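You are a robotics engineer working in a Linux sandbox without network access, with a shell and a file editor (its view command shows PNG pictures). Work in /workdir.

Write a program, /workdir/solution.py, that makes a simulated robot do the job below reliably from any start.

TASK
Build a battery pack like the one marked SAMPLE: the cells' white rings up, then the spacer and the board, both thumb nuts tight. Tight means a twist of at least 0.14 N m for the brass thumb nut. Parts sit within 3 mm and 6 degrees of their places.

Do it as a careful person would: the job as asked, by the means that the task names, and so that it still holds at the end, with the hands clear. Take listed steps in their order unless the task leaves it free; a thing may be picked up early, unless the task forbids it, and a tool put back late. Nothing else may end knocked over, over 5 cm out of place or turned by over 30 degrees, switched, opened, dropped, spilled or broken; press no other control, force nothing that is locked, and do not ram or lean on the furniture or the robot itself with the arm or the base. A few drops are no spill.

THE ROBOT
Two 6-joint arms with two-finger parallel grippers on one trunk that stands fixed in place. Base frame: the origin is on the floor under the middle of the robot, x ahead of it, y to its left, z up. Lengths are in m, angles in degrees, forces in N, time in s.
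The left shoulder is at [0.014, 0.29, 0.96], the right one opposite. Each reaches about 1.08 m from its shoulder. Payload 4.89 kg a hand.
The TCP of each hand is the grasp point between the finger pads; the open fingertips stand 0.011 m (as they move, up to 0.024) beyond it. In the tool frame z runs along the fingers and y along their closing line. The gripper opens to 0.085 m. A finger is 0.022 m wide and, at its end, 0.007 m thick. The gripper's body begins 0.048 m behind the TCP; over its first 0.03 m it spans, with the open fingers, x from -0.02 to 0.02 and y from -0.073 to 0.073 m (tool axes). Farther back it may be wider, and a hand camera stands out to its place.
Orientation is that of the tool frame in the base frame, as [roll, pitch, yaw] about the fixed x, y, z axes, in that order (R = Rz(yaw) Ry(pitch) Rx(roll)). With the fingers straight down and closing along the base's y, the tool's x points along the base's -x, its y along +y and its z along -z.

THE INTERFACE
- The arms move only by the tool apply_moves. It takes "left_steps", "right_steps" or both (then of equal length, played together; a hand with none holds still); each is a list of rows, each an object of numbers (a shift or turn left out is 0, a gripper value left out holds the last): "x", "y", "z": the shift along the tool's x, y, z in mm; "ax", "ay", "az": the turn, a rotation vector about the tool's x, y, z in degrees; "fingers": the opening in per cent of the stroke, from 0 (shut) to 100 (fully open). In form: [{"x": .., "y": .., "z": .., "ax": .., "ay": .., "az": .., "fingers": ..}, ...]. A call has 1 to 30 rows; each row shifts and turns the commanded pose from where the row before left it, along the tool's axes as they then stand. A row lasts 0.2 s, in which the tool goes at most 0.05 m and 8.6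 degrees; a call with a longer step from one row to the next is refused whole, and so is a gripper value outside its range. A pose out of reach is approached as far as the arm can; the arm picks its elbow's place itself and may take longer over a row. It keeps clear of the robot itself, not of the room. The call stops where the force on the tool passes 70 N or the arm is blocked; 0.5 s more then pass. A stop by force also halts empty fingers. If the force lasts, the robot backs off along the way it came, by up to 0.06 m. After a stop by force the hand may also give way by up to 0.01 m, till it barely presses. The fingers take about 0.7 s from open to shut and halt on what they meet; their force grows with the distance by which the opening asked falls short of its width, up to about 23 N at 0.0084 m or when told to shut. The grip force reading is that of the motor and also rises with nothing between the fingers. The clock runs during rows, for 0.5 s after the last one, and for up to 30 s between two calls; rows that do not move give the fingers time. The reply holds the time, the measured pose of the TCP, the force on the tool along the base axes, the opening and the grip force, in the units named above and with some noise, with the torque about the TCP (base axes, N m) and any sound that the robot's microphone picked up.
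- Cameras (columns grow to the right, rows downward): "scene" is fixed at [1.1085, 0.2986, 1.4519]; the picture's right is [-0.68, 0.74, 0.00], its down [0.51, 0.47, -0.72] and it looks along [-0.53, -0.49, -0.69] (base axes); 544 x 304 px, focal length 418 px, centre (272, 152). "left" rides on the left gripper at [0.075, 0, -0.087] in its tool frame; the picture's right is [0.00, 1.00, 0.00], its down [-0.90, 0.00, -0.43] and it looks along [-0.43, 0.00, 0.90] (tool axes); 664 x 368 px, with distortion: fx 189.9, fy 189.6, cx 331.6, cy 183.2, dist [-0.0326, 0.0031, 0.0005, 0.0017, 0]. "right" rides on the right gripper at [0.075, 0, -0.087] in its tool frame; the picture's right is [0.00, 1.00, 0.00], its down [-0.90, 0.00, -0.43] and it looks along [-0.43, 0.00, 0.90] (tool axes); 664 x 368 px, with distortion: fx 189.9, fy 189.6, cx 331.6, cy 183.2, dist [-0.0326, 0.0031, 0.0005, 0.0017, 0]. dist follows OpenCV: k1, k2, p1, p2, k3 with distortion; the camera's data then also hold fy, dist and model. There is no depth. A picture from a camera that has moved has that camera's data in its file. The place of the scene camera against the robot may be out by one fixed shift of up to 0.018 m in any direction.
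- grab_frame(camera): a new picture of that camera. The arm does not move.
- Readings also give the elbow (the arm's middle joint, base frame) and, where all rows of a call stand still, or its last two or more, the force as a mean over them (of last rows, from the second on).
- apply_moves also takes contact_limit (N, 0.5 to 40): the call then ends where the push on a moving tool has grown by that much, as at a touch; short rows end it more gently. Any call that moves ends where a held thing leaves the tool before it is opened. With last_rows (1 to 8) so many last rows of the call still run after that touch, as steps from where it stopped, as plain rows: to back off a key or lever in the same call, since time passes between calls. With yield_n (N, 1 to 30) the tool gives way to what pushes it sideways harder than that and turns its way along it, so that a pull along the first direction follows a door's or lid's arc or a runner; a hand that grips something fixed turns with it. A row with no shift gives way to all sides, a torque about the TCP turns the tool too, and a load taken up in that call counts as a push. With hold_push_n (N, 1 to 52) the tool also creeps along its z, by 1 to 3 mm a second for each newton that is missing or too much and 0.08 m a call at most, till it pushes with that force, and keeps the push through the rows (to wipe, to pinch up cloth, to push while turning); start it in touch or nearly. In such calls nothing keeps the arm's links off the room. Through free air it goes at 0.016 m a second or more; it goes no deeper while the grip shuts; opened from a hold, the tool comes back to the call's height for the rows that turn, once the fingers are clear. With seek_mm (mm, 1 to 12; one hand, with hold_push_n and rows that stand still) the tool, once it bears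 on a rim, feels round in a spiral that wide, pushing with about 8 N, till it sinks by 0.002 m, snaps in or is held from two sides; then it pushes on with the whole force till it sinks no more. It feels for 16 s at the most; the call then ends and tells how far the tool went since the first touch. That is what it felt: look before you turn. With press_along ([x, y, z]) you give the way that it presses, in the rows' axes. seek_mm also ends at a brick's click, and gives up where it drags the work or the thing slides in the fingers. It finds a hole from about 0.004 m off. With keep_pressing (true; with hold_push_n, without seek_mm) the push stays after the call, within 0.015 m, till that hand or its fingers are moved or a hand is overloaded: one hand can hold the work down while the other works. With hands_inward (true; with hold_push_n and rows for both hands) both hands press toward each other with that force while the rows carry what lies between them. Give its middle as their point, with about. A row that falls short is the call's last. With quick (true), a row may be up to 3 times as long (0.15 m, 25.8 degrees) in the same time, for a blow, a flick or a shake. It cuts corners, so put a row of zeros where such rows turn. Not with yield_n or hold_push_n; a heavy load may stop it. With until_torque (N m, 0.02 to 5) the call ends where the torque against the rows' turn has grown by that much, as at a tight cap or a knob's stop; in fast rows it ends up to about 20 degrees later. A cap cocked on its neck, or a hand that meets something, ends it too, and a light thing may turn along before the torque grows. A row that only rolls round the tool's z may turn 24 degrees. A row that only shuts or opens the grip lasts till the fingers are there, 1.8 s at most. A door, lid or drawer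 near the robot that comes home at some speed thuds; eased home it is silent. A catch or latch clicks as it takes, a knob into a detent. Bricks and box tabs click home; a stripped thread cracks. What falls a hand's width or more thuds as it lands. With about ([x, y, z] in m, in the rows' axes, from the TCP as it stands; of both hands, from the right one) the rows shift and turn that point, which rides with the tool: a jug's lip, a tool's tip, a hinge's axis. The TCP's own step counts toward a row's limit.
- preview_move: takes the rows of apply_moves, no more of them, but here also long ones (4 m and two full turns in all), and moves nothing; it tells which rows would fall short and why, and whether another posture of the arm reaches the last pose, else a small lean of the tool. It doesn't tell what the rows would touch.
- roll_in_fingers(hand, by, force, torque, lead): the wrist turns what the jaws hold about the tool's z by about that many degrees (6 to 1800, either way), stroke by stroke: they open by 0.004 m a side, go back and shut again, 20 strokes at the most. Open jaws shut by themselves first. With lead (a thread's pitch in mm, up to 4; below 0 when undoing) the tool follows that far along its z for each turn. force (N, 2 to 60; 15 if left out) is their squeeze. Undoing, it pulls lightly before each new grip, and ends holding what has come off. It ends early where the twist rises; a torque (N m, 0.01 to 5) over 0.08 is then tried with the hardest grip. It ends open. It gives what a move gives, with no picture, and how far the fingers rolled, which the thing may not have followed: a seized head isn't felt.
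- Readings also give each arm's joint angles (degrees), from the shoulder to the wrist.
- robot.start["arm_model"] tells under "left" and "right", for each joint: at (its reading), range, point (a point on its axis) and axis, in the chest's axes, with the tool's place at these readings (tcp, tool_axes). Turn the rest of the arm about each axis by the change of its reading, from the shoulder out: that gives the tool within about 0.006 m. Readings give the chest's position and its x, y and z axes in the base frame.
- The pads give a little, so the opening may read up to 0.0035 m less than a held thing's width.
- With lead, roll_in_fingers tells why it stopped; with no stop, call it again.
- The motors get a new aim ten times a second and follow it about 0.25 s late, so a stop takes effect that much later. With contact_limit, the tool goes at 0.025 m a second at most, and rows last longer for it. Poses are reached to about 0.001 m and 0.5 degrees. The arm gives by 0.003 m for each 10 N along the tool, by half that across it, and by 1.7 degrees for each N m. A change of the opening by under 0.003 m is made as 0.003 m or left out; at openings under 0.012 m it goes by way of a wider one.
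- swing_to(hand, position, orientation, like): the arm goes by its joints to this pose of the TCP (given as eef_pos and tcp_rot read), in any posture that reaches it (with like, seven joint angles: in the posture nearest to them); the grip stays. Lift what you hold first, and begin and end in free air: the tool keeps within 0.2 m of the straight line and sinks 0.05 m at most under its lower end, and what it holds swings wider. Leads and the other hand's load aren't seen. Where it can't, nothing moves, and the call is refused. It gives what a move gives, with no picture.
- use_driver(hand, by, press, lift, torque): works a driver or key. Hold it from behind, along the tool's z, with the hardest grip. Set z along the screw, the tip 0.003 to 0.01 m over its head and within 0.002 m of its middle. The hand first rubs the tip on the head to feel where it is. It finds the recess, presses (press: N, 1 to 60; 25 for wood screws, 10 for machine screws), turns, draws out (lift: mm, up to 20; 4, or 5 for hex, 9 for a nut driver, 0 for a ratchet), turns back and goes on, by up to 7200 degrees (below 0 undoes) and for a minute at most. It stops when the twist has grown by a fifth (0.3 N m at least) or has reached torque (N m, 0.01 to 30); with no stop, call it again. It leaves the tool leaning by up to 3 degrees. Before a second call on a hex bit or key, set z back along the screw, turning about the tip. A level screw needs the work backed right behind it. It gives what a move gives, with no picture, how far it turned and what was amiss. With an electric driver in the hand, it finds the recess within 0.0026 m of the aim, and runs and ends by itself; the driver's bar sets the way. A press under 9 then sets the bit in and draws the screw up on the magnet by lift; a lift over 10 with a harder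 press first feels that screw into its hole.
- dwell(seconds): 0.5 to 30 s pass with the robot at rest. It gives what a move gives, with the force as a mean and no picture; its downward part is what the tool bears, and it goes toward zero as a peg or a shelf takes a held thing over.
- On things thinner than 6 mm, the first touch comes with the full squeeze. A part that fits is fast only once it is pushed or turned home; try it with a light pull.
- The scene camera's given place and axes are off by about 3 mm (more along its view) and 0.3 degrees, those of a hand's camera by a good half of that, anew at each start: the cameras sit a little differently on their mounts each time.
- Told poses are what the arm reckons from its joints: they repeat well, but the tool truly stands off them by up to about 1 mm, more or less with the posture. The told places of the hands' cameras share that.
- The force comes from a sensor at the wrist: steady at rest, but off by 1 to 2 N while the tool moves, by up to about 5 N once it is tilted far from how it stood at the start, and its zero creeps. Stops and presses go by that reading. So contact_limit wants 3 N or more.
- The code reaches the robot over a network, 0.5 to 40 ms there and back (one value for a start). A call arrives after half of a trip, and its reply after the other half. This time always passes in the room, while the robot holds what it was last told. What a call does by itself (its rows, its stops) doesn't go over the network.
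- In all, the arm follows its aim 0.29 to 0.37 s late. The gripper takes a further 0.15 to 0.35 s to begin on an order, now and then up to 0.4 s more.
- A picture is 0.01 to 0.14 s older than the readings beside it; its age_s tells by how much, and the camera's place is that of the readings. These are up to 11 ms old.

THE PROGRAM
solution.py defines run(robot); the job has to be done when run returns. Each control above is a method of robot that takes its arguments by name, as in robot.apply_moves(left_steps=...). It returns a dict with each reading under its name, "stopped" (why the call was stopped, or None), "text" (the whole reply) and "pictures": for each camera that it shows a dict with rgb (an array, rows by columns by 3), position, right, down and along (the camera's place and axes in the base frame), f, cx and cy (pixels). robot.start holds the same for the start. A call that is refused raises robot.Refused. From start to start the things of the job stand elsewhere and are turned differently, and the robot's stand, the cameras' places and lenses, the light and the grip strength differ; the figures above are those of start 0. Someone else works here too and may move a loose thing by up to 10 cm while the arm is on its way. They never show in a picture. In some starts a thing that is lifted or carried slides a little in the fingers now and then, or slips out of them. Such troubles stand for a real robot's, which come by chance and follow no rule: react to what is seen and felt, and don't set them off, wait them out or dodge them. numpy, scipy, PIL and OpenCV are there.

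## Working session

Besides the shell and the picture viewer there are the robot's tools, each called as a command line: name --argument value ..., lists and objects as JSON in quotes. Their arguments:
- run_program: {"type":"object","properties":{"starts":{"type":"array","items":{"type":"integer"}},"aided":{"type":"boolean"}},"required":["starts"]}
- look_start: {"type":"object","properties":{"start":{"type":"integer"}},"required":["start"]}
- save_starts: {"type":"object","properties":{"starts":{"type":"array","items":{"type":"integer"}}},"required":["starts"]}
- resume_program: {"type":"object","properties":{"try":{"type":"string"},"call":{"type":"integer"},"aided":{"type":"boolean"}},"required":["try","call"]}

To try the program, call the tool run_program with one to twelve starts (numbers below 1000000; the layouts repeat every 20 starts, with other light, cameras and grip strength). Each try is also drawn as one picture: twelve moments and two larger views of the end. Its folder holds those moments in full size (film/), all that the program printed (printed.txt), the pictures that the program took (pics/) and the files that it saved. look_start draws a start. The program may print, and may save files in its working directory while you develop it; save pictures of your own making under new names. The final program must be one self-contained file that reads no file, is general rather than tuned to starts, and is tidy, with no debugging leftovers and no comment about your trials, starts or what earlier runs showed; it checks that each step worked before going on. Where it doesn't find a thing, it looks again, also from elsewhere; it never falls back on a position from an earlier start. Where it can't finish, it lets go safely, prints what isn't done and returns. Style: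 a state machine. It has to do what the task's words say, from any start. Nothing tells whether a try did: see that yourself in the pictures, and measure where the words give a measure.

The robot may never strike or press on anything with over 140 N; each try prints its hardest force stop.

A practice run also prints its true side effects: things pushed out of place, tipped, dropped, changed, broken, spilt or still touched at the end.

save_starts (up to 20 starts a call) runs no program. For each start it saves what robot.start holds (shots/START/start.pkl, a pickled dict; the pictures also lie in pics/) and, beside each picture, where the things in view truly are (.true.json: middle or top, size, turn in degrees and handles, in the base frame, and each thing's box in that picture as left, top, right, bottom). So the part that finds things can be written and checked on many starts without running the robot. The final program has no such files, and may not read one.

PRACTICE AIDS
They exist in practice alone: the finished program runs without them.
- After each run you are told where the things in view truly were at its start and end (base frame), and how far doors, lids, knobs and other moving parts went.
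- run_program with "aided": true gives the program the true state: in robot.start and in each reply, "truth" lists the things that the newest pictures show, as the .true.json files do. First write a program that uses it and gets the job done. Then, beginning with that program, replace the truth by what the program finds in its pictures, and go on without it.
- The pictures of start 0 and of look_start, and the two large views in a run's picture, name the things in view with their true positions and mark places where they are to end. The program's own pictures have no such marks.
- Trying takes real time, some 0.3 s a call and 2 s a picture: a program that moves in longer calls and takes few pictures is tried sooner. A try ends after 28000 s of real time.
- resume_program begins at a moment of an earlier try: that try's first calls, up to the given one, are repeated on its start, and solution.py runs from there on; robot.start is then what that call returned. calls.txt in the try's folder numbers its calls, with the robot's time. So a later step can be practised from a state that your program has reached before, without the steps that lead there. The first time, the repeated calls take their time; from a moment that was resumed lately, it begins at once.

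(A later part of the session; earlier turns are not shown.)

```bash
        seat = next(seat for seat in SEATS if seat.shape is NUT and seat not in self.tight)
        driver = self.hand_at(seat)
        holder = driver.other
        high = self.read_pack(holder).get(seat)
        steady = room.steadying_grip(holder, room.base.pose, room.around())
        if high is None or steady is None:
            raise Setback("the pack cannot be held for tightening")
        self.travel(holder, shift(z=0.06) @ steady, SPACER.width * MM + 2 * JAW_MARGIN)
        if holder.feel(steady) > 4 * MM:
            raise Setback("the fingers met something on their way to the pack")
        holder.grip(0)
        if not holder.holds(SPACER):
            raise Setback("the hand has missed the pack")

        def on_nut(height):
            tip = max(height, 0) + (NUT.wheel[0] + 1.5) * MM + fingertip(NUT.width * MM)
            return room.base.pose @ seat.pose @ flat((0, 0, tip), -90) @ DOWN

        opening = NUT.width * MM + JAW_MARGIN
        self.travel(driver, on_nut(0.035), 0.06, alone=False)
        view = driver.look()
        view.blinds.append(Thing(hand_body(0.03), holder.pose))
        self.track_base([view])
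        driver.settle(on_nut(0.02))
        driver.grip(opening)
        if driver.feel(on_nut(high), step=0.002) > 4 * MM:
            raise Setback("the fingers met something on their way to the nut")
        for _ in range(6):
            reply = self.rig.call("roll_in_fingers", hand=driver.side, by=1800, lead=THREAD_PITCH, torque=TIGHT)
            if reply["stopped"]:
                break
            high = driver.pose[2, 3] - on_nut(0)[2, 3]
            driver.settle(pose(on_nut(high)[:3, 3], driver.pose[:3, :3]))
        self.withdraw(driver)
        self.park(driver)
        holder.release(2 * JAW_MARGIN)
        self.withdraw(holder)
        if "rose to the torque" not in (reply["stopped"] or ""):
            raise Setback(f"the nut did not get tight: {reply['stopped']}")
        if self.read_pack(holder).get(seat, 1.0) > 2 * MM:
            raise Setback("the nut is not down on the board")
        self.tight.append(seat)
        return self.decide

    def inspect(self):
        heights = self.read_pack(self.right)
        if any(abs(heights.get(seat, 1.0)) > 2.5 * MM for seat in SEATS):
            raise Setback("the last look shows a part out of its place")
        for hand in self.rig.hands:
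            self.park(hand)
        print("The pack is built and both nuts are tight.")
        return None

    def recover(self):
        """Get the hands clear, keeping what they hold, and look at everything again."""
        self.inspected = False
        for hand in self.rig.hands:
            if not hand.load and hand.opening < SPACER.width * MM + 2 * MM:
                hand.release()
        for hand in self.rig.hands:
            self.withdraw(hand)
        return self.survey

    def give_up(self):
        return None


def run(robot):
    job = Job(robot)
    state, setbacks = job.find_work_board, 0
    while state:
        try:
            state = state()
        except (Setback, robot.Refused) as trouble:
            setbacks += 1
            print(f"Setback in {state.__name__}: {trouble}")
            state = job.recover if setbacks < MOST_SETBACKS else job.give_up
E
cat > dev/t_log.py <<'E'

# ======== dev logging
import pickle as _pk, time as _tm, os as _os
MOST_SETBACKS=int(6)
def _pp(m): return f"{np.round(m[:3,3]*1000,1).tolist()} rpy {np.round(Rotation.from_matrix(m[:3,:3]).as_euler('xyz',degrees=True),1).tolist()}"
def _dd(a,b): return np.round(untwist(inv(a)@b)*[1e3,1e3,1e3,57.3,57.3,57.3],1).tolist()
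_LOG=open('log.txt','w'); _V=[]; _J=[None]
def _p(*a): print(*a,file=_LOG,flush=True)
def _wrap(cls,name,after=None,before=None):
    f=getattr(cls,name)
    def g(*a,**k):
        b=before(*a,**k) if before else None
        r=f(*a,**k)
        if after: after(r,b,*a,**k)
        return r
    g.__name__=name; setattr(cls,name,g)
for _n in 'find_work_board survey calibrate choose_site set_base put_back fetch_part pass_cell seat_part tighten_nut inspect recover give_up'.split():
    _wrap(Job,_n,before=lambda j,n=_n:(_J.__setitem__(0,j),_p(f"== {n} t={j.rig.readings['time_s']} cpu={_tm.process_time():.0f}")))
_v0=View.__init__
def _vi(self,camera,picture,opening):
    _v0(self,camera,picture,opening); self.n=len(_V); self.pic=picture; self.op=opening; _V.append(self)
View.__init__=_vi
_wrap(Hand,'look',after=lambda r,b,h:_p(f"  look #{r.n} {h.side}",*( (h.load.shape.name,'held',_pp(h.load.pose),'d',_dd(b,h.load.pose)) if h.load else ())),before=lambda h:h.load.pose if h.load else None)
_wrap(Hand,'feel',after=lambda r,b,h,g,**k:_p(f"  feel {h.side} left {_dd(g,h.pose)} F {h.reading('ft_force').tolist()} {'STOP' if h.rig.readings['stopped'] else ''}"))
_wrap(Hand,'press',after=lambda r,b,h,*a,**k:_p(f"  press {a} {k} moved {_dd(b,h.pose)} F {h.reading('ft_force').tolist()} {h.rig.readings['stopped']}"),before=lambda h,*a,**k:h.pose)
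_wrap(Hand,'take',after=lambda r,b,h,t:_p(f"  take {h.side} {t.shape.name} w={h.opening} held {_pp(h.load.pose)} tool {_pp(h.pose)}"))
_wrap(Job,'examine',after=lambda r,b,j,h,t,tool:_p(f"  examine {t.shape.name} {_pp(r.pose)} moved {np.round((r.at-t.at)*1e3,1).tolist()}"))
_wrap(Job,'search',after=lambda r,b,j,p,v,*a:_p(f"  search {p.name} views {[x.n for x in v]}",[(np.round(f.pose[:3,3]*1e3).astype(int).tolist(),round(float(f.share),2)) for f in r]))
_wrap(Job,'track_base',after=lambda r,b,j,v:_p(f"  base {_pp(j.room.base.pose)} d {_dd(b,j.room.base.pose)} share {_F[-1][2]:.2f}/{_F[-1][3]}"),before=lambda j,v:j.room.base.pose)
_wrap(Job,'read_pack',after=lambda r,b,j,h:_p("  pack",[round(r[s]*1e3,1) if s in r else None for s in SEATS],'shares',[round(float(f[2]),2) for f in _F[-10:]][::-1]))
_wrap(Room,'site',after=lambda r,b,room,*a:_p("  site",None if r is None else _pp(inv(room.bench)@r)))
_wrap(Rig,'call',after=lambda r,b,rig,c,**k:_p(f"  roll {r['stopped']} rolled {r.get('fingers rolled')} strokes {r.get('strokes')} pos {r[k['hand']+'_eef_pos']} F {r['left_ft_force']} {r['right_ft_force']}") if c=='roll_in_fingers' else None)
_F=[]; _fit=fit
def fit(shape,views,guess,*a,**k):
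    r=_fit(shape,views,guess,*a,**k); _F.append((getattr(shape,'name','x'),[v.n for v in views],r.share,r.count,r.pose))
    if k.get('mount_slack'): _p('  cal',_pp(r.pose),round(r.share,2),_dd(views[0].camera.told_mount,views[0].camera.mount))
    if k.get('prior') is not None: _p(f'    inhand share {r.share:.2f}/{r.count}')
    return r
_run=run
_print=print
def print(*a,**k):
    _print(*a,**k)
    if 'file' not in k: _p('!!',*a)
def run(robot):
    try: _run(robot)
    finally:
        _pk.dump(dict(views=[dict(pic=v.pic,opening=v.op,told=v.camera.told_mount,mount=v.camera.mount,balance=v.camera.balance) for v in _V],fits=_F),open('views.pkl','wb'))
E
dev/build.sh '[a-g]' dev/t_log.py; df -h /workdir | tail -1; du -sh runs
```

```text
built 1624
/dev/vda        252G  1.9G   80G   3% /
460M	runs
```

run_program --starts '[14]' --aided true

```text
start 14: the simulator could not run this start; take another
```

```bash
cd /workdir; wc -l src/* dev/t_log.py solution.py; ls -t runs | head -3; ls runs/$(ls -t runs | head -1); cat runs/014_start14/log.txt 2>/dev/null | cut -c1-220 | tail -30
```

```text
    87 src/a_head.py
   181 src/b_shapes.py
   241 src/c_parts.py
   234 src/d_vision.py
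   219 src/e_arm.py
   130 src/f_room.py
   485 src/g_job.py
    47 dev/t_log.py
  1624 solution.py
  3248 total
014_start14
013_start14
012_start14
log.txt
pics
printed.txt
solution.py
== choose_site t=871.7 cpu=26834
== choose_site t=871.7 cpu=26834
== choose_site t=871.7 cpu=26834
== choose_site t=871.7 cpu=26834
== choose_site t=871.7 cpu=26834
== choose_site t=871.7 cpu=26834
== choose_site t=871.7 cpu=26834
== choose_site t=871.7 cpu=26834
== choose_site t=871.7 cpu=26834
== choose_site t=871.7 cpu=26834
== choose_site t=871.7 cpu=26834
== choose_site t=871.7 cpu=26834
== choose_site t=871.7 cpu=26834
== choose_site t=871.7 cpu=26834
== choose_site t=871.7 cpu=26834
== choose_site t=871.7 cpu=26834
== choose_site t=871.7 cpu=26834
== choose_site t=871.7 cpu=26834
== choose_site t=871.7 cpu=26834
== choose_site t=871.7 cpu=26834
== choose_site t=871.7 cpu=26834
== choose_site t=871.7 cpu=26834
== choose_site t=871.7 cpu=26834
== choose_site t=871.7 cpu=26834
== choose_site t=871.7 cpu=26834
== choose_site t=871.7 cpu=26834
== choose_site t=871.7 cpu=26834
== choose_site t=871.7 cpu=26834
== choose_site t=871.7 cpu=26834
== choose_site t=871.7 cpu=26834
```

```bash
cd /workdir; ls -la runs/014_start14 | head -30; wc -l src/*; df -h /workdir | tail -1; cat dev/build.sh; cat dev/t_log.py
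```

```text
total 11052220
drwxr-xr-x  4 agent agent        4096 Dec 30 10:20 .
drwxr-xr-x 24 agent agent        4096 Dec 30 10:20 ..
drwxr-xr-x  2 agent agent       20480 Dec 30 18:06 .link
-rw-r--r--  1 agent agent 11317353321 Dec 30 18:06 log.txt
drwxr-xr-x  2 agent agent        4096 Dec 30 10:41 pics
-rw-r--r--  1 agent agent         177 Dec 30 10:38 printed.txt
-rw-r--r--  1 agent agent       77309 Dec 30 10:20 solution.py
   87 src/a_head.py
  181 src/b_shapes.py
  241 src/c_parts.py
  234 src/d_vision.py
  219 src/e_arm.py
  130 src/f_room.py
  485 src/g_job.py
 1577 total
/dev/vda        252G   13G   69G  16% /
#!/bin/bash
# usage: build.sh pattern extra...
cd /workdir; cat src/$1_*.py > solution.py; shift; for f in "$@"; do cat $f >> solution.py; done; python3 -m py_compile solution.py && echo built $(wc -l < solution.py)

# ======== dev logging
import pickle as _pk, time as _tm, os as _os
MOST_SETBACKS=int(6)
def _pp(m): return f"{np.round(m[:3,3]*1000,1).tolist()} rpy {np.round(Rotation.from_matrix(m[:3,:3]).as_euler('xyz',degrees=True),1).tolist()}"
def _dd(a,b): return np.round(untwist(inv(a)@b)*[1e3,1e3,1e3,57.3,57.3,57.3],1).tolist()
_LOG=open('log.txt','w'); _V=[]; _J=[None]
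def _p(*a): print(*a,file=_LOG,flush=True)
def _wrap(cls,name,after=None,before=None):
    f=getattr(cls,name)
    def g(*a,**k):
        b=before(*a,**k) if before else None
        r=f(*a,**k)
        if after: after(r,b,*a,**k)
        return r
    g.__name__=name; setattr(cls,name,g)
for _n in 'find_work_board survey calibrate choose_site set_base put_back fetch_part pass_cell seat_part tighten_nut inspect recover give_up'.split():
    _wrap(Job,_n,before=lambda j,n=_n:(_J.__setitem__(0,j),_p(f"== {n} t={j.rig.readings['time_s']} cpu={_tm.process_time():.0f}")))
_v0=View.__init__
def _vi(self,camera,picture,opening):
    _v0(self,camera,picture,opening); self.n=len(_V); self.pic=picture; self.op=opening; _V.append(self)
View.__init__=_vi
_wrap(Hand,'look',after=lambda r,b,h:_p(f"  look #{r.n} {h.side}",*( (h.load.shape.name,'held',_pp(h.load.pose),'d',_dd(b,h.load.pose)) if h.load else ())),before=lambda h:h.load.pose if h.load else None)
_wrap(Hand,'feel',after=lambda r,b,h,g,**k:_p(f"  feel {h.side} left {_dd(g,h.pose)} F {h.reading('ft_force').tolist()} {'STOP' if h.rig.readings['stopped'] else ''}"))
_wrap(Hand,'press',after=lambda r,b,h,*a,**k:_p(f"  press {a} {k} moved {_dd(b,h.pose)} F {h.reading('ft_force').tolist()} {h.rig.readings['stopped']}"),before=lambda h,*a,**k:h.pose)
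_wrap(Hand,'take',after=lambda r,b,h,t:_p(f"  take {h.side} {t.shape.name} w={h.opening} held {_pp(h.load.pose)} tool {_pp(h.pose)}"))
_wrap(Job,'examine',after=lambda r,b,j,h,t,tool:_p(f"  examine {t.shape.name} {_pp(r.pose)} moved {np.round((r.at-t.at)*1e3,1).tolist()}"))
_wrap(Job,'search',after=lambda r,b,j,p,v,*a:_p(f"  search {p.name} views {[x.n for x in v]}",[(np.round(f.pose[:3,3]*1e3).astype(int).tolist(),round(float(f.share),2)) for f in r]))
_wrap(Job,'track_base',after=lambda r,b,j,v:_p(f"  base {_pp(j.room.base.pose)} d {_dd(b,j.room.base.pose)} share {_F[-1][2]:.2f}/{_F[-1][3]}"),before=lambda j,v:j.room.base.pose)
_wrap(Job,'read_pack',after=lambda r,b,j,h:_p("  pack",[round(r[s]*1e3,1) if s in r else None for s in SEATS],'shares',[round(float(f[2]),2) for f in _F[-10:]][::-1]))
_wrap(Room,'site',after=lambda r,b,room,*a:_p("  site",None if r is None else _pp(inv(room.bench)@r)))
_wrap(Rig,'call',after=lambda r,b,rig,c,**k:_p(f"  roll {r['stopped']} rolled {r.get('fingers rolled')} strokes {r.get('strokes')} pos {r[k['hand']+'_eef_pos']} F {r['left_ft_force']} {r['right_ft_force']}") if c=='roll_in_fingers' else None)
_F=[]; _fit=fit
def fit(shape,views,guess,*a,**k):
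    r=_fit(shape,views,guess,*a,**k); _F.append((getattr(shape,'name','x'),[v.n for v in views],r.share,r.count,r.pose))
    if k.get('mount_slack'): _p('  cal',_pp(r.pose),round(r.share,2),_dd(views[0].camera.told_mount,views[0].camera.mount))
    if k.get('prior') is not None: _p(f'    inhand share {r.share:.2f}/{r.count}')
    return r
_run=run
_print=print
def print(*a,**k):
    _print(*a,**k)
    if 'file' not in k: _p('!!',*a)
def run(robot):
    try: _run(robot)
    finally:
        _pk.dump(dict(views=[dict(pic=v.pic,opening=v.op,told=v.camera.told_mount,mount=v.camera.mount,balance=v.camera.balance) for v in _V],fits=_F),open('views.pkl','wb'))
```

```bash
cd /workdir; cat src/g_job.py
```

```text
# ---------------------------------------------------------------- the job

TIGHT = 0.22
THREAD_PITCH = 0.8
MOST_SETBACKS = 25
CELL_OVERLAP = 20 * MM

# Where a hand looks over the table from: x, y (outward), height (m) from the work board's middle, and lean.
STATIONS = ((-0.04, 0.16, 0.26, -10), (0.05, 0.22, 0.2, 4), (-0.05, 0.02, 0.19, 12), (0.1, 0.0, 0.19, -8),
            (-0.02, 0.4, 0.24, 0), (0.14, 0.3, 0.24, -15))


class Job:
    """The state machine. Each state does one step, checks it and returns the next state."""

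    def __init__(self, robot):
        self.rig = Rig(robot)
        self.left, self.right = self.rig.hands
        self.room = None
        self.calibrated, self.tight = [], []
        self.site = None
        self.inspected = False

    # ---- getting about

    def travel(self, hand, goal, opening=STROKE, alone=True):
        if alone:
            self.park(hand.other)
        way = self.room.way(hand, goal)
        if way is None:
            raise Setback(f"the {hand.side} hand has no free way")
        hand.move(*way, opening=None if hand.load else opening, step=0.03 if hand.load else 0.04)

    def park(self, hand):
        place = self.room.bench @ shift(-0.06, 0.4 * hand.outward, 0.2) @ DOWN
        if apart(hand.pose, place)[0] > 0.02:
            self.travel(hand, place, alone=False)

    def withdraw(self, hand):
        """Go straight up, over the height of the pack or as far as the arm reaches."""
        for height in (0.1, 0.07, 0.04):
            goal = self.room.raised(hand, hand.pose, height)
            if hand.reaches(goal):
                hand.move(goal, step=0.02)
                return

    def look_from(self, hand, tool):
        """A view from that pose, or from as near to it as the arm gets."""
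        inward = unit((hand.chain.points[0] - tool[:3, 3]) * (1, 1, 0))
        for back in np.arange(0, 0.21, 0.03):
            if hand.reaches(pose(inward * back) @ tool):
                self.travel(hand, pose(inward * back) @ tool)
                return hand.look()
        raise Setback(f"the {hand.side} camera cannot get near enough")

    # ---- seeing

    def take_stock(self, views):
        """Find the things in the views; tells whether all that the job needs is surely there."""
        room, complete = self.room, True
        room.sample, room.base, room.loose = None, None, []
        held = [hand.load.shape for hand in self.rig.hands if hand.load]
        for part in (SAMPLE, BASE, SPACER, BOARD, CELL, NUT):
            count = [seat.shape for seat in SEATS if seat not in room.filled].count(part) + (part in (SAMPLE, BASE))
            count -= held.count(part)
            found = self.search(part, views, room.bench @ shift(0.05), (0.3, 0.52), room.cover()) if count else []
            sure = [each for each in found if each.share > LIKELY]
            complete &= len(sure) >= count
            if part is SAMPLE and sure:
                room.sample = Thing(PACK, sure[0].pose)
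            elif part is BASE and sure:
                room.put_base(sure[0].pose)
            elif part not in (SAMPLE, BASE):
                room.loose += [Thing(part, each.pose) for each in (sure if len(sure) >= count else found)[:count + 2]]
        return complete

    def search(self, part, views, plane, half, cover):
        """Fits of all parts of that kind that lie in the views, the surest first."""
        singles = [each for view in views for each in find_part(part, view, plane, half, cover)]
        found = []
        for single in sorted(singles, key=lambda each: -each.share):
            apart_from_all = all(np.linalg.norm(single.pose[:2, 3] - other.pose[:2, 3]) > 0.017 for other in found)
            if apart_from_all and self.room.rests(Thing(PACK if part is SAMPLE else part, single.pose)):
                joint = part.refine(single.pose, views, cover)
                found.append(joint if joint.share > single.share - 0.2 else single)
        return found

    def examine(self, hand, thing, tool):
        """The thing as two close views from over the grip show it."""
        room, part = self.room, thing.shape
        over = flat([*thing.at[:2], room.bench[2, 3] + 0.125], hand.stance(tool)[6]) @ DOWN
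        side = np.sign(over[:3, 1] @ (hand.chain.points[0] - thing.at))
        views = [self.look_from(hand, station) for station in (over @ shift(-0.055, 0.055 * side), over)]
        cover = room.cover(*room.pack()) if part is BASE else room.cover(thing)
        plane = flat([*thing.at[:2], room.bench[2, 3]], 0)
        found = [each for each in self.search(part, views, plane, (0.03 + part.half[0] * 2 * MM,) * 2, cover)
                 if each.share > (DOUBTFUL + LIKELY) / 2]
        if not found:
            raise Setback(f"the {part.name} is not where it was")
        nearest = min(found, key=lambda each: np.linalg.norm(each.pose[:3, 3] - thing.at))
        if part is BASE:
            room.put_base(nearest.pose)
            return room.base
        room.loose[room.loose.index(thing)] = seen = Thing(part, nearest.pose)
        return seen

    def track_base(self, views):
        """Fit the base anew where it was."""
        room = self.room
        level = tilt_of(room.base.pose) < 1
        guess = flat(room.base.at, yaw_of(room.base.pose)) if level else room.base.pose
        slack = (6, 6, 2, *[0.1 if level else 3] * 2, 5)
        found = fit(BASE, views, guess, slack, (8, 6, 4, 3, 2, 1.5), room.cover(room.base))
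        if found.share < LIKELY or found.count < 40:
            raise Setback("the base is not where it was")
        room.put_base(found.pose)

    def read_pack(self, hand):
        """Look at the pack's side; notes the filled seats and gives how high over its seat each part is."""
        room = self.room
        middle, yaw = carry(room.base.pose, EZ * 0.045), yaw_of(room.base.pose) - 90
        view = self.look_from(hand, hand.facing(middle, 0.21, yaw, -12))
        self.track_base([view])
        heights = {}
        for seat in reversed(SEATS):
            above = [other.moved(room.base.pose @ shift(z=high)) for other, high in heights.items()]
            fits = [fit(seat.shape, [view], room.base.pose @ shift(z=high * MM) @ seat.pose, (0.5, 0.5, 3, 1, 1, 0.5),
                        (4, 3, 2, 1.5), above) for high in {0, seat.shape.home}]
            found = max(fits, key=lambda each: each.share)
            if found.share > DOUBTFUL and found.count > 15:
                heights[seat] = (inv(room.base.pose @ seat.pose) @ found.pose)[2, 3]
        room.filled = [seat for seat in SEATS if seat in heights]
        return heights

    # ---- handling

    def choose_grip(self, hands, thing):
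        others = self.room.around() if thing.shape is BASE else self.room.things(thing)
        for hand in hands:
            tool = self.room.grip_for(hand, thing, others)
            if tool is not None:
                return hand, tool
        raise Setback(f"no hand can get at the {thing.shape.name}")

    def pick_up(self, hands, thing):
        """Look closely, grip and lift; gives the hand that holds the thing."""
        room, part = self.room, thing.shape
        for _ in range(3):
            hand, tool = self.choose_grip(hands, thing)
            before, thing = thing, self.examine(hand, thing, tool)
            if np.linalg.norm(thing.at - before.at) < 0.02 and self.choose_grip(hands, thing)[0] is hand:
                break
        hand, tool = self.choose_grip([hand], thing)
        opening = part.width * MM + JAW_MARGIN
        hover = next(shift(z=high) @ tool for high in (0.09, 0.065, 0.04) if high == 0.04 or hand.reaches(shift(z=high) @ tool))
        self.travel(hand, hover, opening)
        hand.feel(shift(z=0.025) @ tool)
        hand.settle(shift(z=max(0.025, hand.pose[2, 3] - tool[2, 3])) @ tool)
        if hand.feel(tool, step=0.002) > 4 * MM:
            raise Setback(f"the fingers met something on their way to the {part.name}")
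        if hand.reading("ft_force")[2] > 2.5:
            hand.move(shift(z=0.7 * MM) @ hand.pose)
        hand.take(thing)
        if part is BASE:
            room.base = None
        else:
            room.loose.remove(thing)
        hand.move(shift(z=0.025) @ hand.pose, step=0.008)
        hand.look()
        return hand

    def set_down(self, hand, places):
        """Lay the load on the first of the places at which that can be done."""
        room, part = self.room, hand.load.shape
        places, things = list(itertools.islice(places, 12)), room.things()
        yaws = range(0, 360, 90 if part is NUT else 180)
        for lie, place in itertools.product(part.lies(), places):
            laid = [Thing(part, place @ turn(EZ, yaw) @ lie) for yaw in yaws]
            laid = [thing.moved(shift(z=place[2, 3] - thing.skin[:, 2].min())) for thing in laid]
            for thing in sorted(laid, key=lambda each: apart(each.pose @ inv(hand.load.pose), hand.pose)[1]):
                tool = thing.pose @ inv(hand.load.pose)
                fingers = room.heights(Thing(hand_body(round(hand.opening, 3)), tool).skin).min()
                if (fingers > -2.5 * MM and room.clearance(tool, hand.opening + JAW_MARGIN, things) > 4 * MM
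                        and hand.reaches(shift(z=0.02) @ tool, tool)):
                    self.travel(hand, shift(z=0.02) @ tool)
                    hand.look()
                    if hand.feel(shift(z=-6 * MM) @ thing.pose @ inv(hand.load.pose), step=0.002) > 13 * MM:
                        raise Setback(f"the {part.name} met something on its way down")
                    thing = hand.load.moved(hand.pose)
                    hand.release(JAW_MARGIN)
                    self.withdraw(hand)
                    return thing
        raise Setback(f"there is no room to put the {part.name} down")

    def lay_aside(self, hand):
        """Put the load on a free spot of the work board."""
        room, part = self.room, hand.load.shape
        things = room.things() + ([] if self.site is None else [Thing(Shape([Prism(0, 0, (80, 70 if part is SPACER else 32), 0, 8)]), self.site)])
        thing = self.set_down(hand, room.spots(part, hand.pose[:3, 3], things))
        room.put_base(thing.pose) if part is BASE else room.loose.append(thing)

    def carrier(self):
        return next((hand for hand in self.rig.hands if hand.load), None)

    def next_seat(self):
        return next((seat for seat in SEATS if seat not in self.room.filled), None)

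    def hand_at(self, seat):
        """The hand on the seat's side of the pack."""
        return self.left if seat.at[0] > 0 else self.right

    # ---- states

    def find_work_board(self):
        pictures = self.rig.robot.start["pictures"]
        scene = Camera(pictures["scene"], np.eye(4))
        views = [View(scene, pictures["scene"], None)]
        views += [View(hand.camera, pictures[hand.side], hand.opening) for hand in self.rig.hands]
        ahead = (0.65, 0.0)
        for x, y in ((0.55, 0.15), (0.7, 0.2), (0.45, 0.3), (None, None)):
            bench = find_bench(views, ahead, np.arange(0.6, 0.9, 0.01))
            if bench is not None:
                self.room = Room(fit(BENCH, views, bench, (10, 10, 10, 0.1, 0.1, 3), (8, 6, 4, 3, 2)).pose)
                return self.survey
            for hand in self.rig.hands if x else ():
                hand.move(shift(x, y * hand.outward, 1.08) @ DOWN)
                views.append(hand.look())
        print("The work board is nowhere in sight.")
        return None

    def survey(self):
        room, views = self.room, []
        for x, y, z, lean in STATIONS:
            for hand in self.rig.hands:
                views.append(self.look_from(hand, room.bench @ shift(x, y * hand.outward, z) @ DOWN @ turn(EY, lean)))
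            if not self.calibrated:
                bench = fit(BENCH, views, room.bench, (10, 10, 10, 0.1, 0.1, 3), (8, 6, 4, 3, 2)).pose
                room.bench = flat(bench[:3, 3], yaw_of(bench))
            if self.take_stock(views):
                break
            if room.base and self.site is not None and not self.inspected:
                self.read_pack(self.right)
                self.inspected = True
                if self.take_stock(views):
                    break
        if room.sample is None or not (room.base or self.carrier()):
            raise Setback("the base or the sample is not to be seen")
        return self.calibrate if len(self.calibrated) < 2 else self.decide

    def calibrate(self):
        """Fit each camera's place on its hand to views of a green board from several sides."""
        room = self.room
        for hand in self.rig.hands:
            if hand in self.calibrated:
                continue
            boards = room.lying(BOARD) if hand is self.right else []
            part, thing = (BOARD, boards[0]) if boards else (SAMPLE, room.sample)
            middle = carry(thing.pose, EZ * part.origin * MM)
            views = [self.look_from(hand, hand.facing(middle, far, yaw, lean))
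                     for yaw, far, lean in ((0, 0.22, -12), (0, 0.21, 24), (80, 0.21, 0), (-80, 0.21, 0))]
            slack, cover = (8, 8, 8, 1, 1, 4), room.cover(thing)
            rough = fit(part, views[1:2], thing.pose, slack, (10, 8, 6, 4), cover)
            found = fit(part, views, rough.pose, slack, (10, 8, 6, 4, 3, 2, 1.5, 1.5), cover, mount_slack=(5, 0.3))
            if found.share < 0.8:
                hand.camera.mount = hand.camera.told_mount.copy()
                raise Setback(f"the views of the {hand.side} camera do not agree")
            self.calibrated.append(hand)
        return self.decide

    def decide(self):
        room, hand, seat = self.room, self.carrier(), self.next_seat()
        if hand and hand.load.shape is BASE:
            return self.set_base
        if hand:
            part, held = hand.load.shape, hand.load.pose
            if seat is None or part is not seat.shape or self.site is None:
                return self.put_back
            if part is CELL and abs(held[2, 2]) < 0.75:
                return self.pass_cell
            askew = abs(held[1, 2]) > 0.14 or angle(held[:3, 2], -EZ) > 30
            return self.put_back if askew else self.seat_part
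        if self.site is None or apart(self.site, room.base.pose)[0] > 0.012 or tilt_of(room.base.pose) > 1.5:
            return self.choose_site
        if seat:
            return self.fetch_part
        return self.tighten_nut if len(self.tight) < len(STUDS) else self.inspect

    def choose_site(self):
        room, hands = self.room, self.rig.hands
        self.site = None
        aligned = abs(wrap(yaw_of(room.base.pose) - yaw_of(room.bench) - 90, 180)) < 25
        if SEATS[len(CUPS)] in room.filled or (aligned and room.suits(room.base.pose, hands, room.loose)):
            self.site = room.base.pose
            return self.decide
        site = room.site(hands, room.loose)
        if site is not None:
            self.pick_up((self.right, self.left), room.base)
            self.site = site
            return self.set_base
        site = room.site(hands, [])
        blockers = [thing for thing in room.loose if site is not None and not room.suits(site, hands, [thing])]
        if not blockers:
            raise Setback("there is no room to build the pack")
        hand = self.pick_up((self.right, self.left), blockers[0])
        self.site = site
        self.lay_aside(hand)
        self.site = None
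        return self.decide

    def set_base(self):
        room, hand = self.room, self.carrier()
        site = self.site if self.site is not None else room.site(self.rig.hands, room.loose)
        if site is None:
            return self.put_back
        room.put_base(self.set_down(hand, [site]).pose)
        self.examine(hand, room.base, hand.pose)
        self.site = site
        return self.decide

    def put_back(self):
        self.lay_aside(self.carrier())
        return self.decide

    def fetch_part(self):
        seat = self.next_seat()
        part = seat.shape
        first = self.hand_at(seat) if part is NUT else self.left if part is CELL else self.right
        things = self.room.lying(part)
        if not things:
            raise Setback(f"no {part.name} is to be seen")
        self.pick_up((first, first.other), min(things, key=lambda thing: thing.at[1] * (-1 if part is NUT and first is self.left else 1)))
        return self.decide

    def pass_cell(self):
        """The other hand takes the cell by its ring, along the fingers."""
        room, giver = self.room, self.carrier()
        taker = giver.other

        def grip_on(cell):
            tip = CELL.end * MM - CELL_OVERLAP + fingertip(CELL.width * MM)
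            return frame(carry(cell, EZ * tip), -cell[:3, 2], -EZ)

        for height, x in itertools.product((0.13, 0.16, 0.19), (-0.02, -0.05, 0.02)):
            cell = frame(carry(room.bench, (x, 0, height)), (0, taker.outward, 1), (0, giver.outward, 1))
            offered = cell @ inv(frame(giver.load.at, giver.load.pose[:3, 2], -EZ))
            poses = ((giver, offered), (taker, grip_on(cell)))
            if all(hand.reaches(tool) and room.clearance(tool, 0.06, room.things()) > 0.02 for hand, tool in poses):
                break
        else:
            raise Setback("there is no room to pass the cell over")
        self.travel(giver, offered)
        giver.look()
        cell = giver.load.moved(giver.pose)
        self.travel(taker, grip_on(cell.pose) @ shift(z=-0.045), 0.06, alone=False)
        found = fit(CELL, [taker.look()], cell.pose, (2.5, 2.5, 2, 1, 1, 0.1), (6, 4, 3, 2, 1.5), [Thing(hand_front(giver.opening), giver.pose)])
        if found.share > DOUBTFUL:
            cell = Thing(CELL, found.pose)
        tool = grip_on(cell.pose)
        taker.move(tool @ shift(z=-0.03), opening=0.036)
        if taker.feel(tool) > 4 * MM:
            taker.move(tool @ shift(z=-0.045))
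            raise Setback("the fingers met something on their way to the cell")
        taker.take(cell)
        giver.release(0.02)
        giver.move(giver.pose @ shift(z=-0.05), step=0.02)
        self.park(giver)
        return self.decide

    def seat_part(self):
        room, hand, seat = self.room, self.carrier(), self.next_seat()
        part = seat.shape
        flipped = (hand.pose @ hand.load.pose)[:3, 0] @ room.base.pose[:3, 0] < 0
        yaw = {CELL: 0, NUT: -90}.get(part, 180 * flipped)

        def goal(height):
            return room.base.pose @ shift(z=height * MM) @ seat.pose @ turn(EZ, yaw) @ inv(hand.load.pose)

        def height():
            return (inv(goal(0) @ hand.load.pose) @ hand.pose @ hand.load.pose)[2, 3] / MM

        high = STUD_TOP + 9 - seat.skin[:, 2].min() / MM
        aside = pose(room.base.pose[:3, 1] * 0.06) @ goal(high + 25)
        views = [self.look_from(hand, aside)]
        self.track_base(views)
        self.travel(hand, goal(high))
        if high > part.mouth + 12:
            hand.feel(goal(part.mouth + 6))
        views.append(hand.look())
        self.track_base(views)
        hand.settle(goal(part.mouth + 3))
        hand.feel(goal(part.home), step=0.002)
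        for seek in ({}, {"seek_mm": 3}, {}):
            hand.press(part.push, 3, **seek)
            if height() < part.home + 2.5:
                break
        else:
            hand.move(shift(z=(high - height()) * MM) @ hand.pose, step=0.004)
            raise Setback(f"the {part.name} does not go home")
        hand.release()
        self.withdraw(hand)
        room.filled.append(seat)
        if self.read_pack(hand).get(seat, 1.0) > (part.home + 2.5) * MM:
            raise Setback(f"the {part.name} does not sit in its place")
        return self.decide

    def tighten_nut(self):
        """One hand holds the pack by its far end, the other runs the nut down."""
        room = self.room
        seat = next(seat for seat in SEATS if seat.shape is NUT and seat not in self.tight)
        driver = self.hand_at(seat)
        holder = driver.other
        high = self.read_pack(holder).get(seat)
        steady = room.steadying_grip(holder, room.base.pose, room.around())
        if high is None or steady is None:
            raise Setback("the pack cannot be held for tightening")
        self.travel(holder, shift(z=0.06) @ steady, SPACER.width * MM + 2 * JAW_MARGIN)
        if holder.feel(steady) > 4 * MM:
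            raise Setback("the fingers met something on their way to the pack")
        holder.grip(0)
        if not holder.holds(SPACER):
            raise Setback("the hand has missed the pack")

        def on_nut(height):
            tip = max(height, 0) + (NUT.wheel[0] + 1.5) * MM + fingertip(NUT.width * MM)
            return room.base.pose @ seat.pose @ flat((0, 0, tip), -90) @ DOWN

        opening = NUT.width * MM + JAW_MARGIN
        self.travel(driver, on_nut(0.035), 0.06, alone=False)
        view = driver.look()
        view.blinds.append(Thing(hand_body(0.03), holder.pose))
        self.track_base([view])
        driver.settle(on_nut(0.02))
        driver.grip(opening)
        if driver.feel(on_nut(high), step=0.002) > 4 * MM:
            raise Setback("the fingers met something on their way to the nut")
        for _ in range(6):
            reply = self.rig.call("roll_in_fingers", hand=driver.side, by=1800, lead=THREAD_PITCH, torque=TIGHT)
            if reply["stopped"]:
                break
            high = driver.pose[2, 3] - on_nut(0)[2, 3]
            driver.settle(pose(on_nut(high)[:3, 3], driver.pose[:3, :3]))
        self.withdraw(driver)
        self.park(driver)
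        holder.release(2 * JAW_MARGIN)
        self.withdraw(holder)
        if "rose to the torque" not in (reply["stopped"] or ""):
            raise Setback(f"the nut did not get tight: {reply['stopped']}")
        if self.read_pack(holder).get(seat, 1.0) > 2 * MM:
            raise Setback("the nut is not down on the board")
        self.tight.append(seat)
        return self.decide

    def inspect(self):
        heights = self.read_pack(self.right)
        if any(abs(heights.get(seat, 1.0)) > 2.5 * MM for seat in SEATS):
            raise Setback("the last look shows a part out of its place")
        for hand in self.rig.hands:
            self.park(hand)
        print("The pack is built and both nuts are tight.")
        return None

    def recover(self):
        """Get the hands clear, keeping what they hold, and look at everything again."""
        self.inspected = False
        for hand in self.rig.hands:
            if not hand.load and hand.opening < SPACER.width * MM + 2 * MM:
                hand.release()
        for hand in self.rig.hands:
            self.withdraw(hand)
        return self.survey

    def give_up(self):
        return None


def run(robot):
    job = Job(robot)
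    state, setbacks = job.find_work_board, 0
    while state:
        try:
            state = state()
        except (Setback, robot.Refused) as trouble:
            setbacks += 1
            print(f"Setback in {state.__name__}: {trouble}")
            state = job.recover if setbacks < MOST_SETBACKS else job.give_up
```

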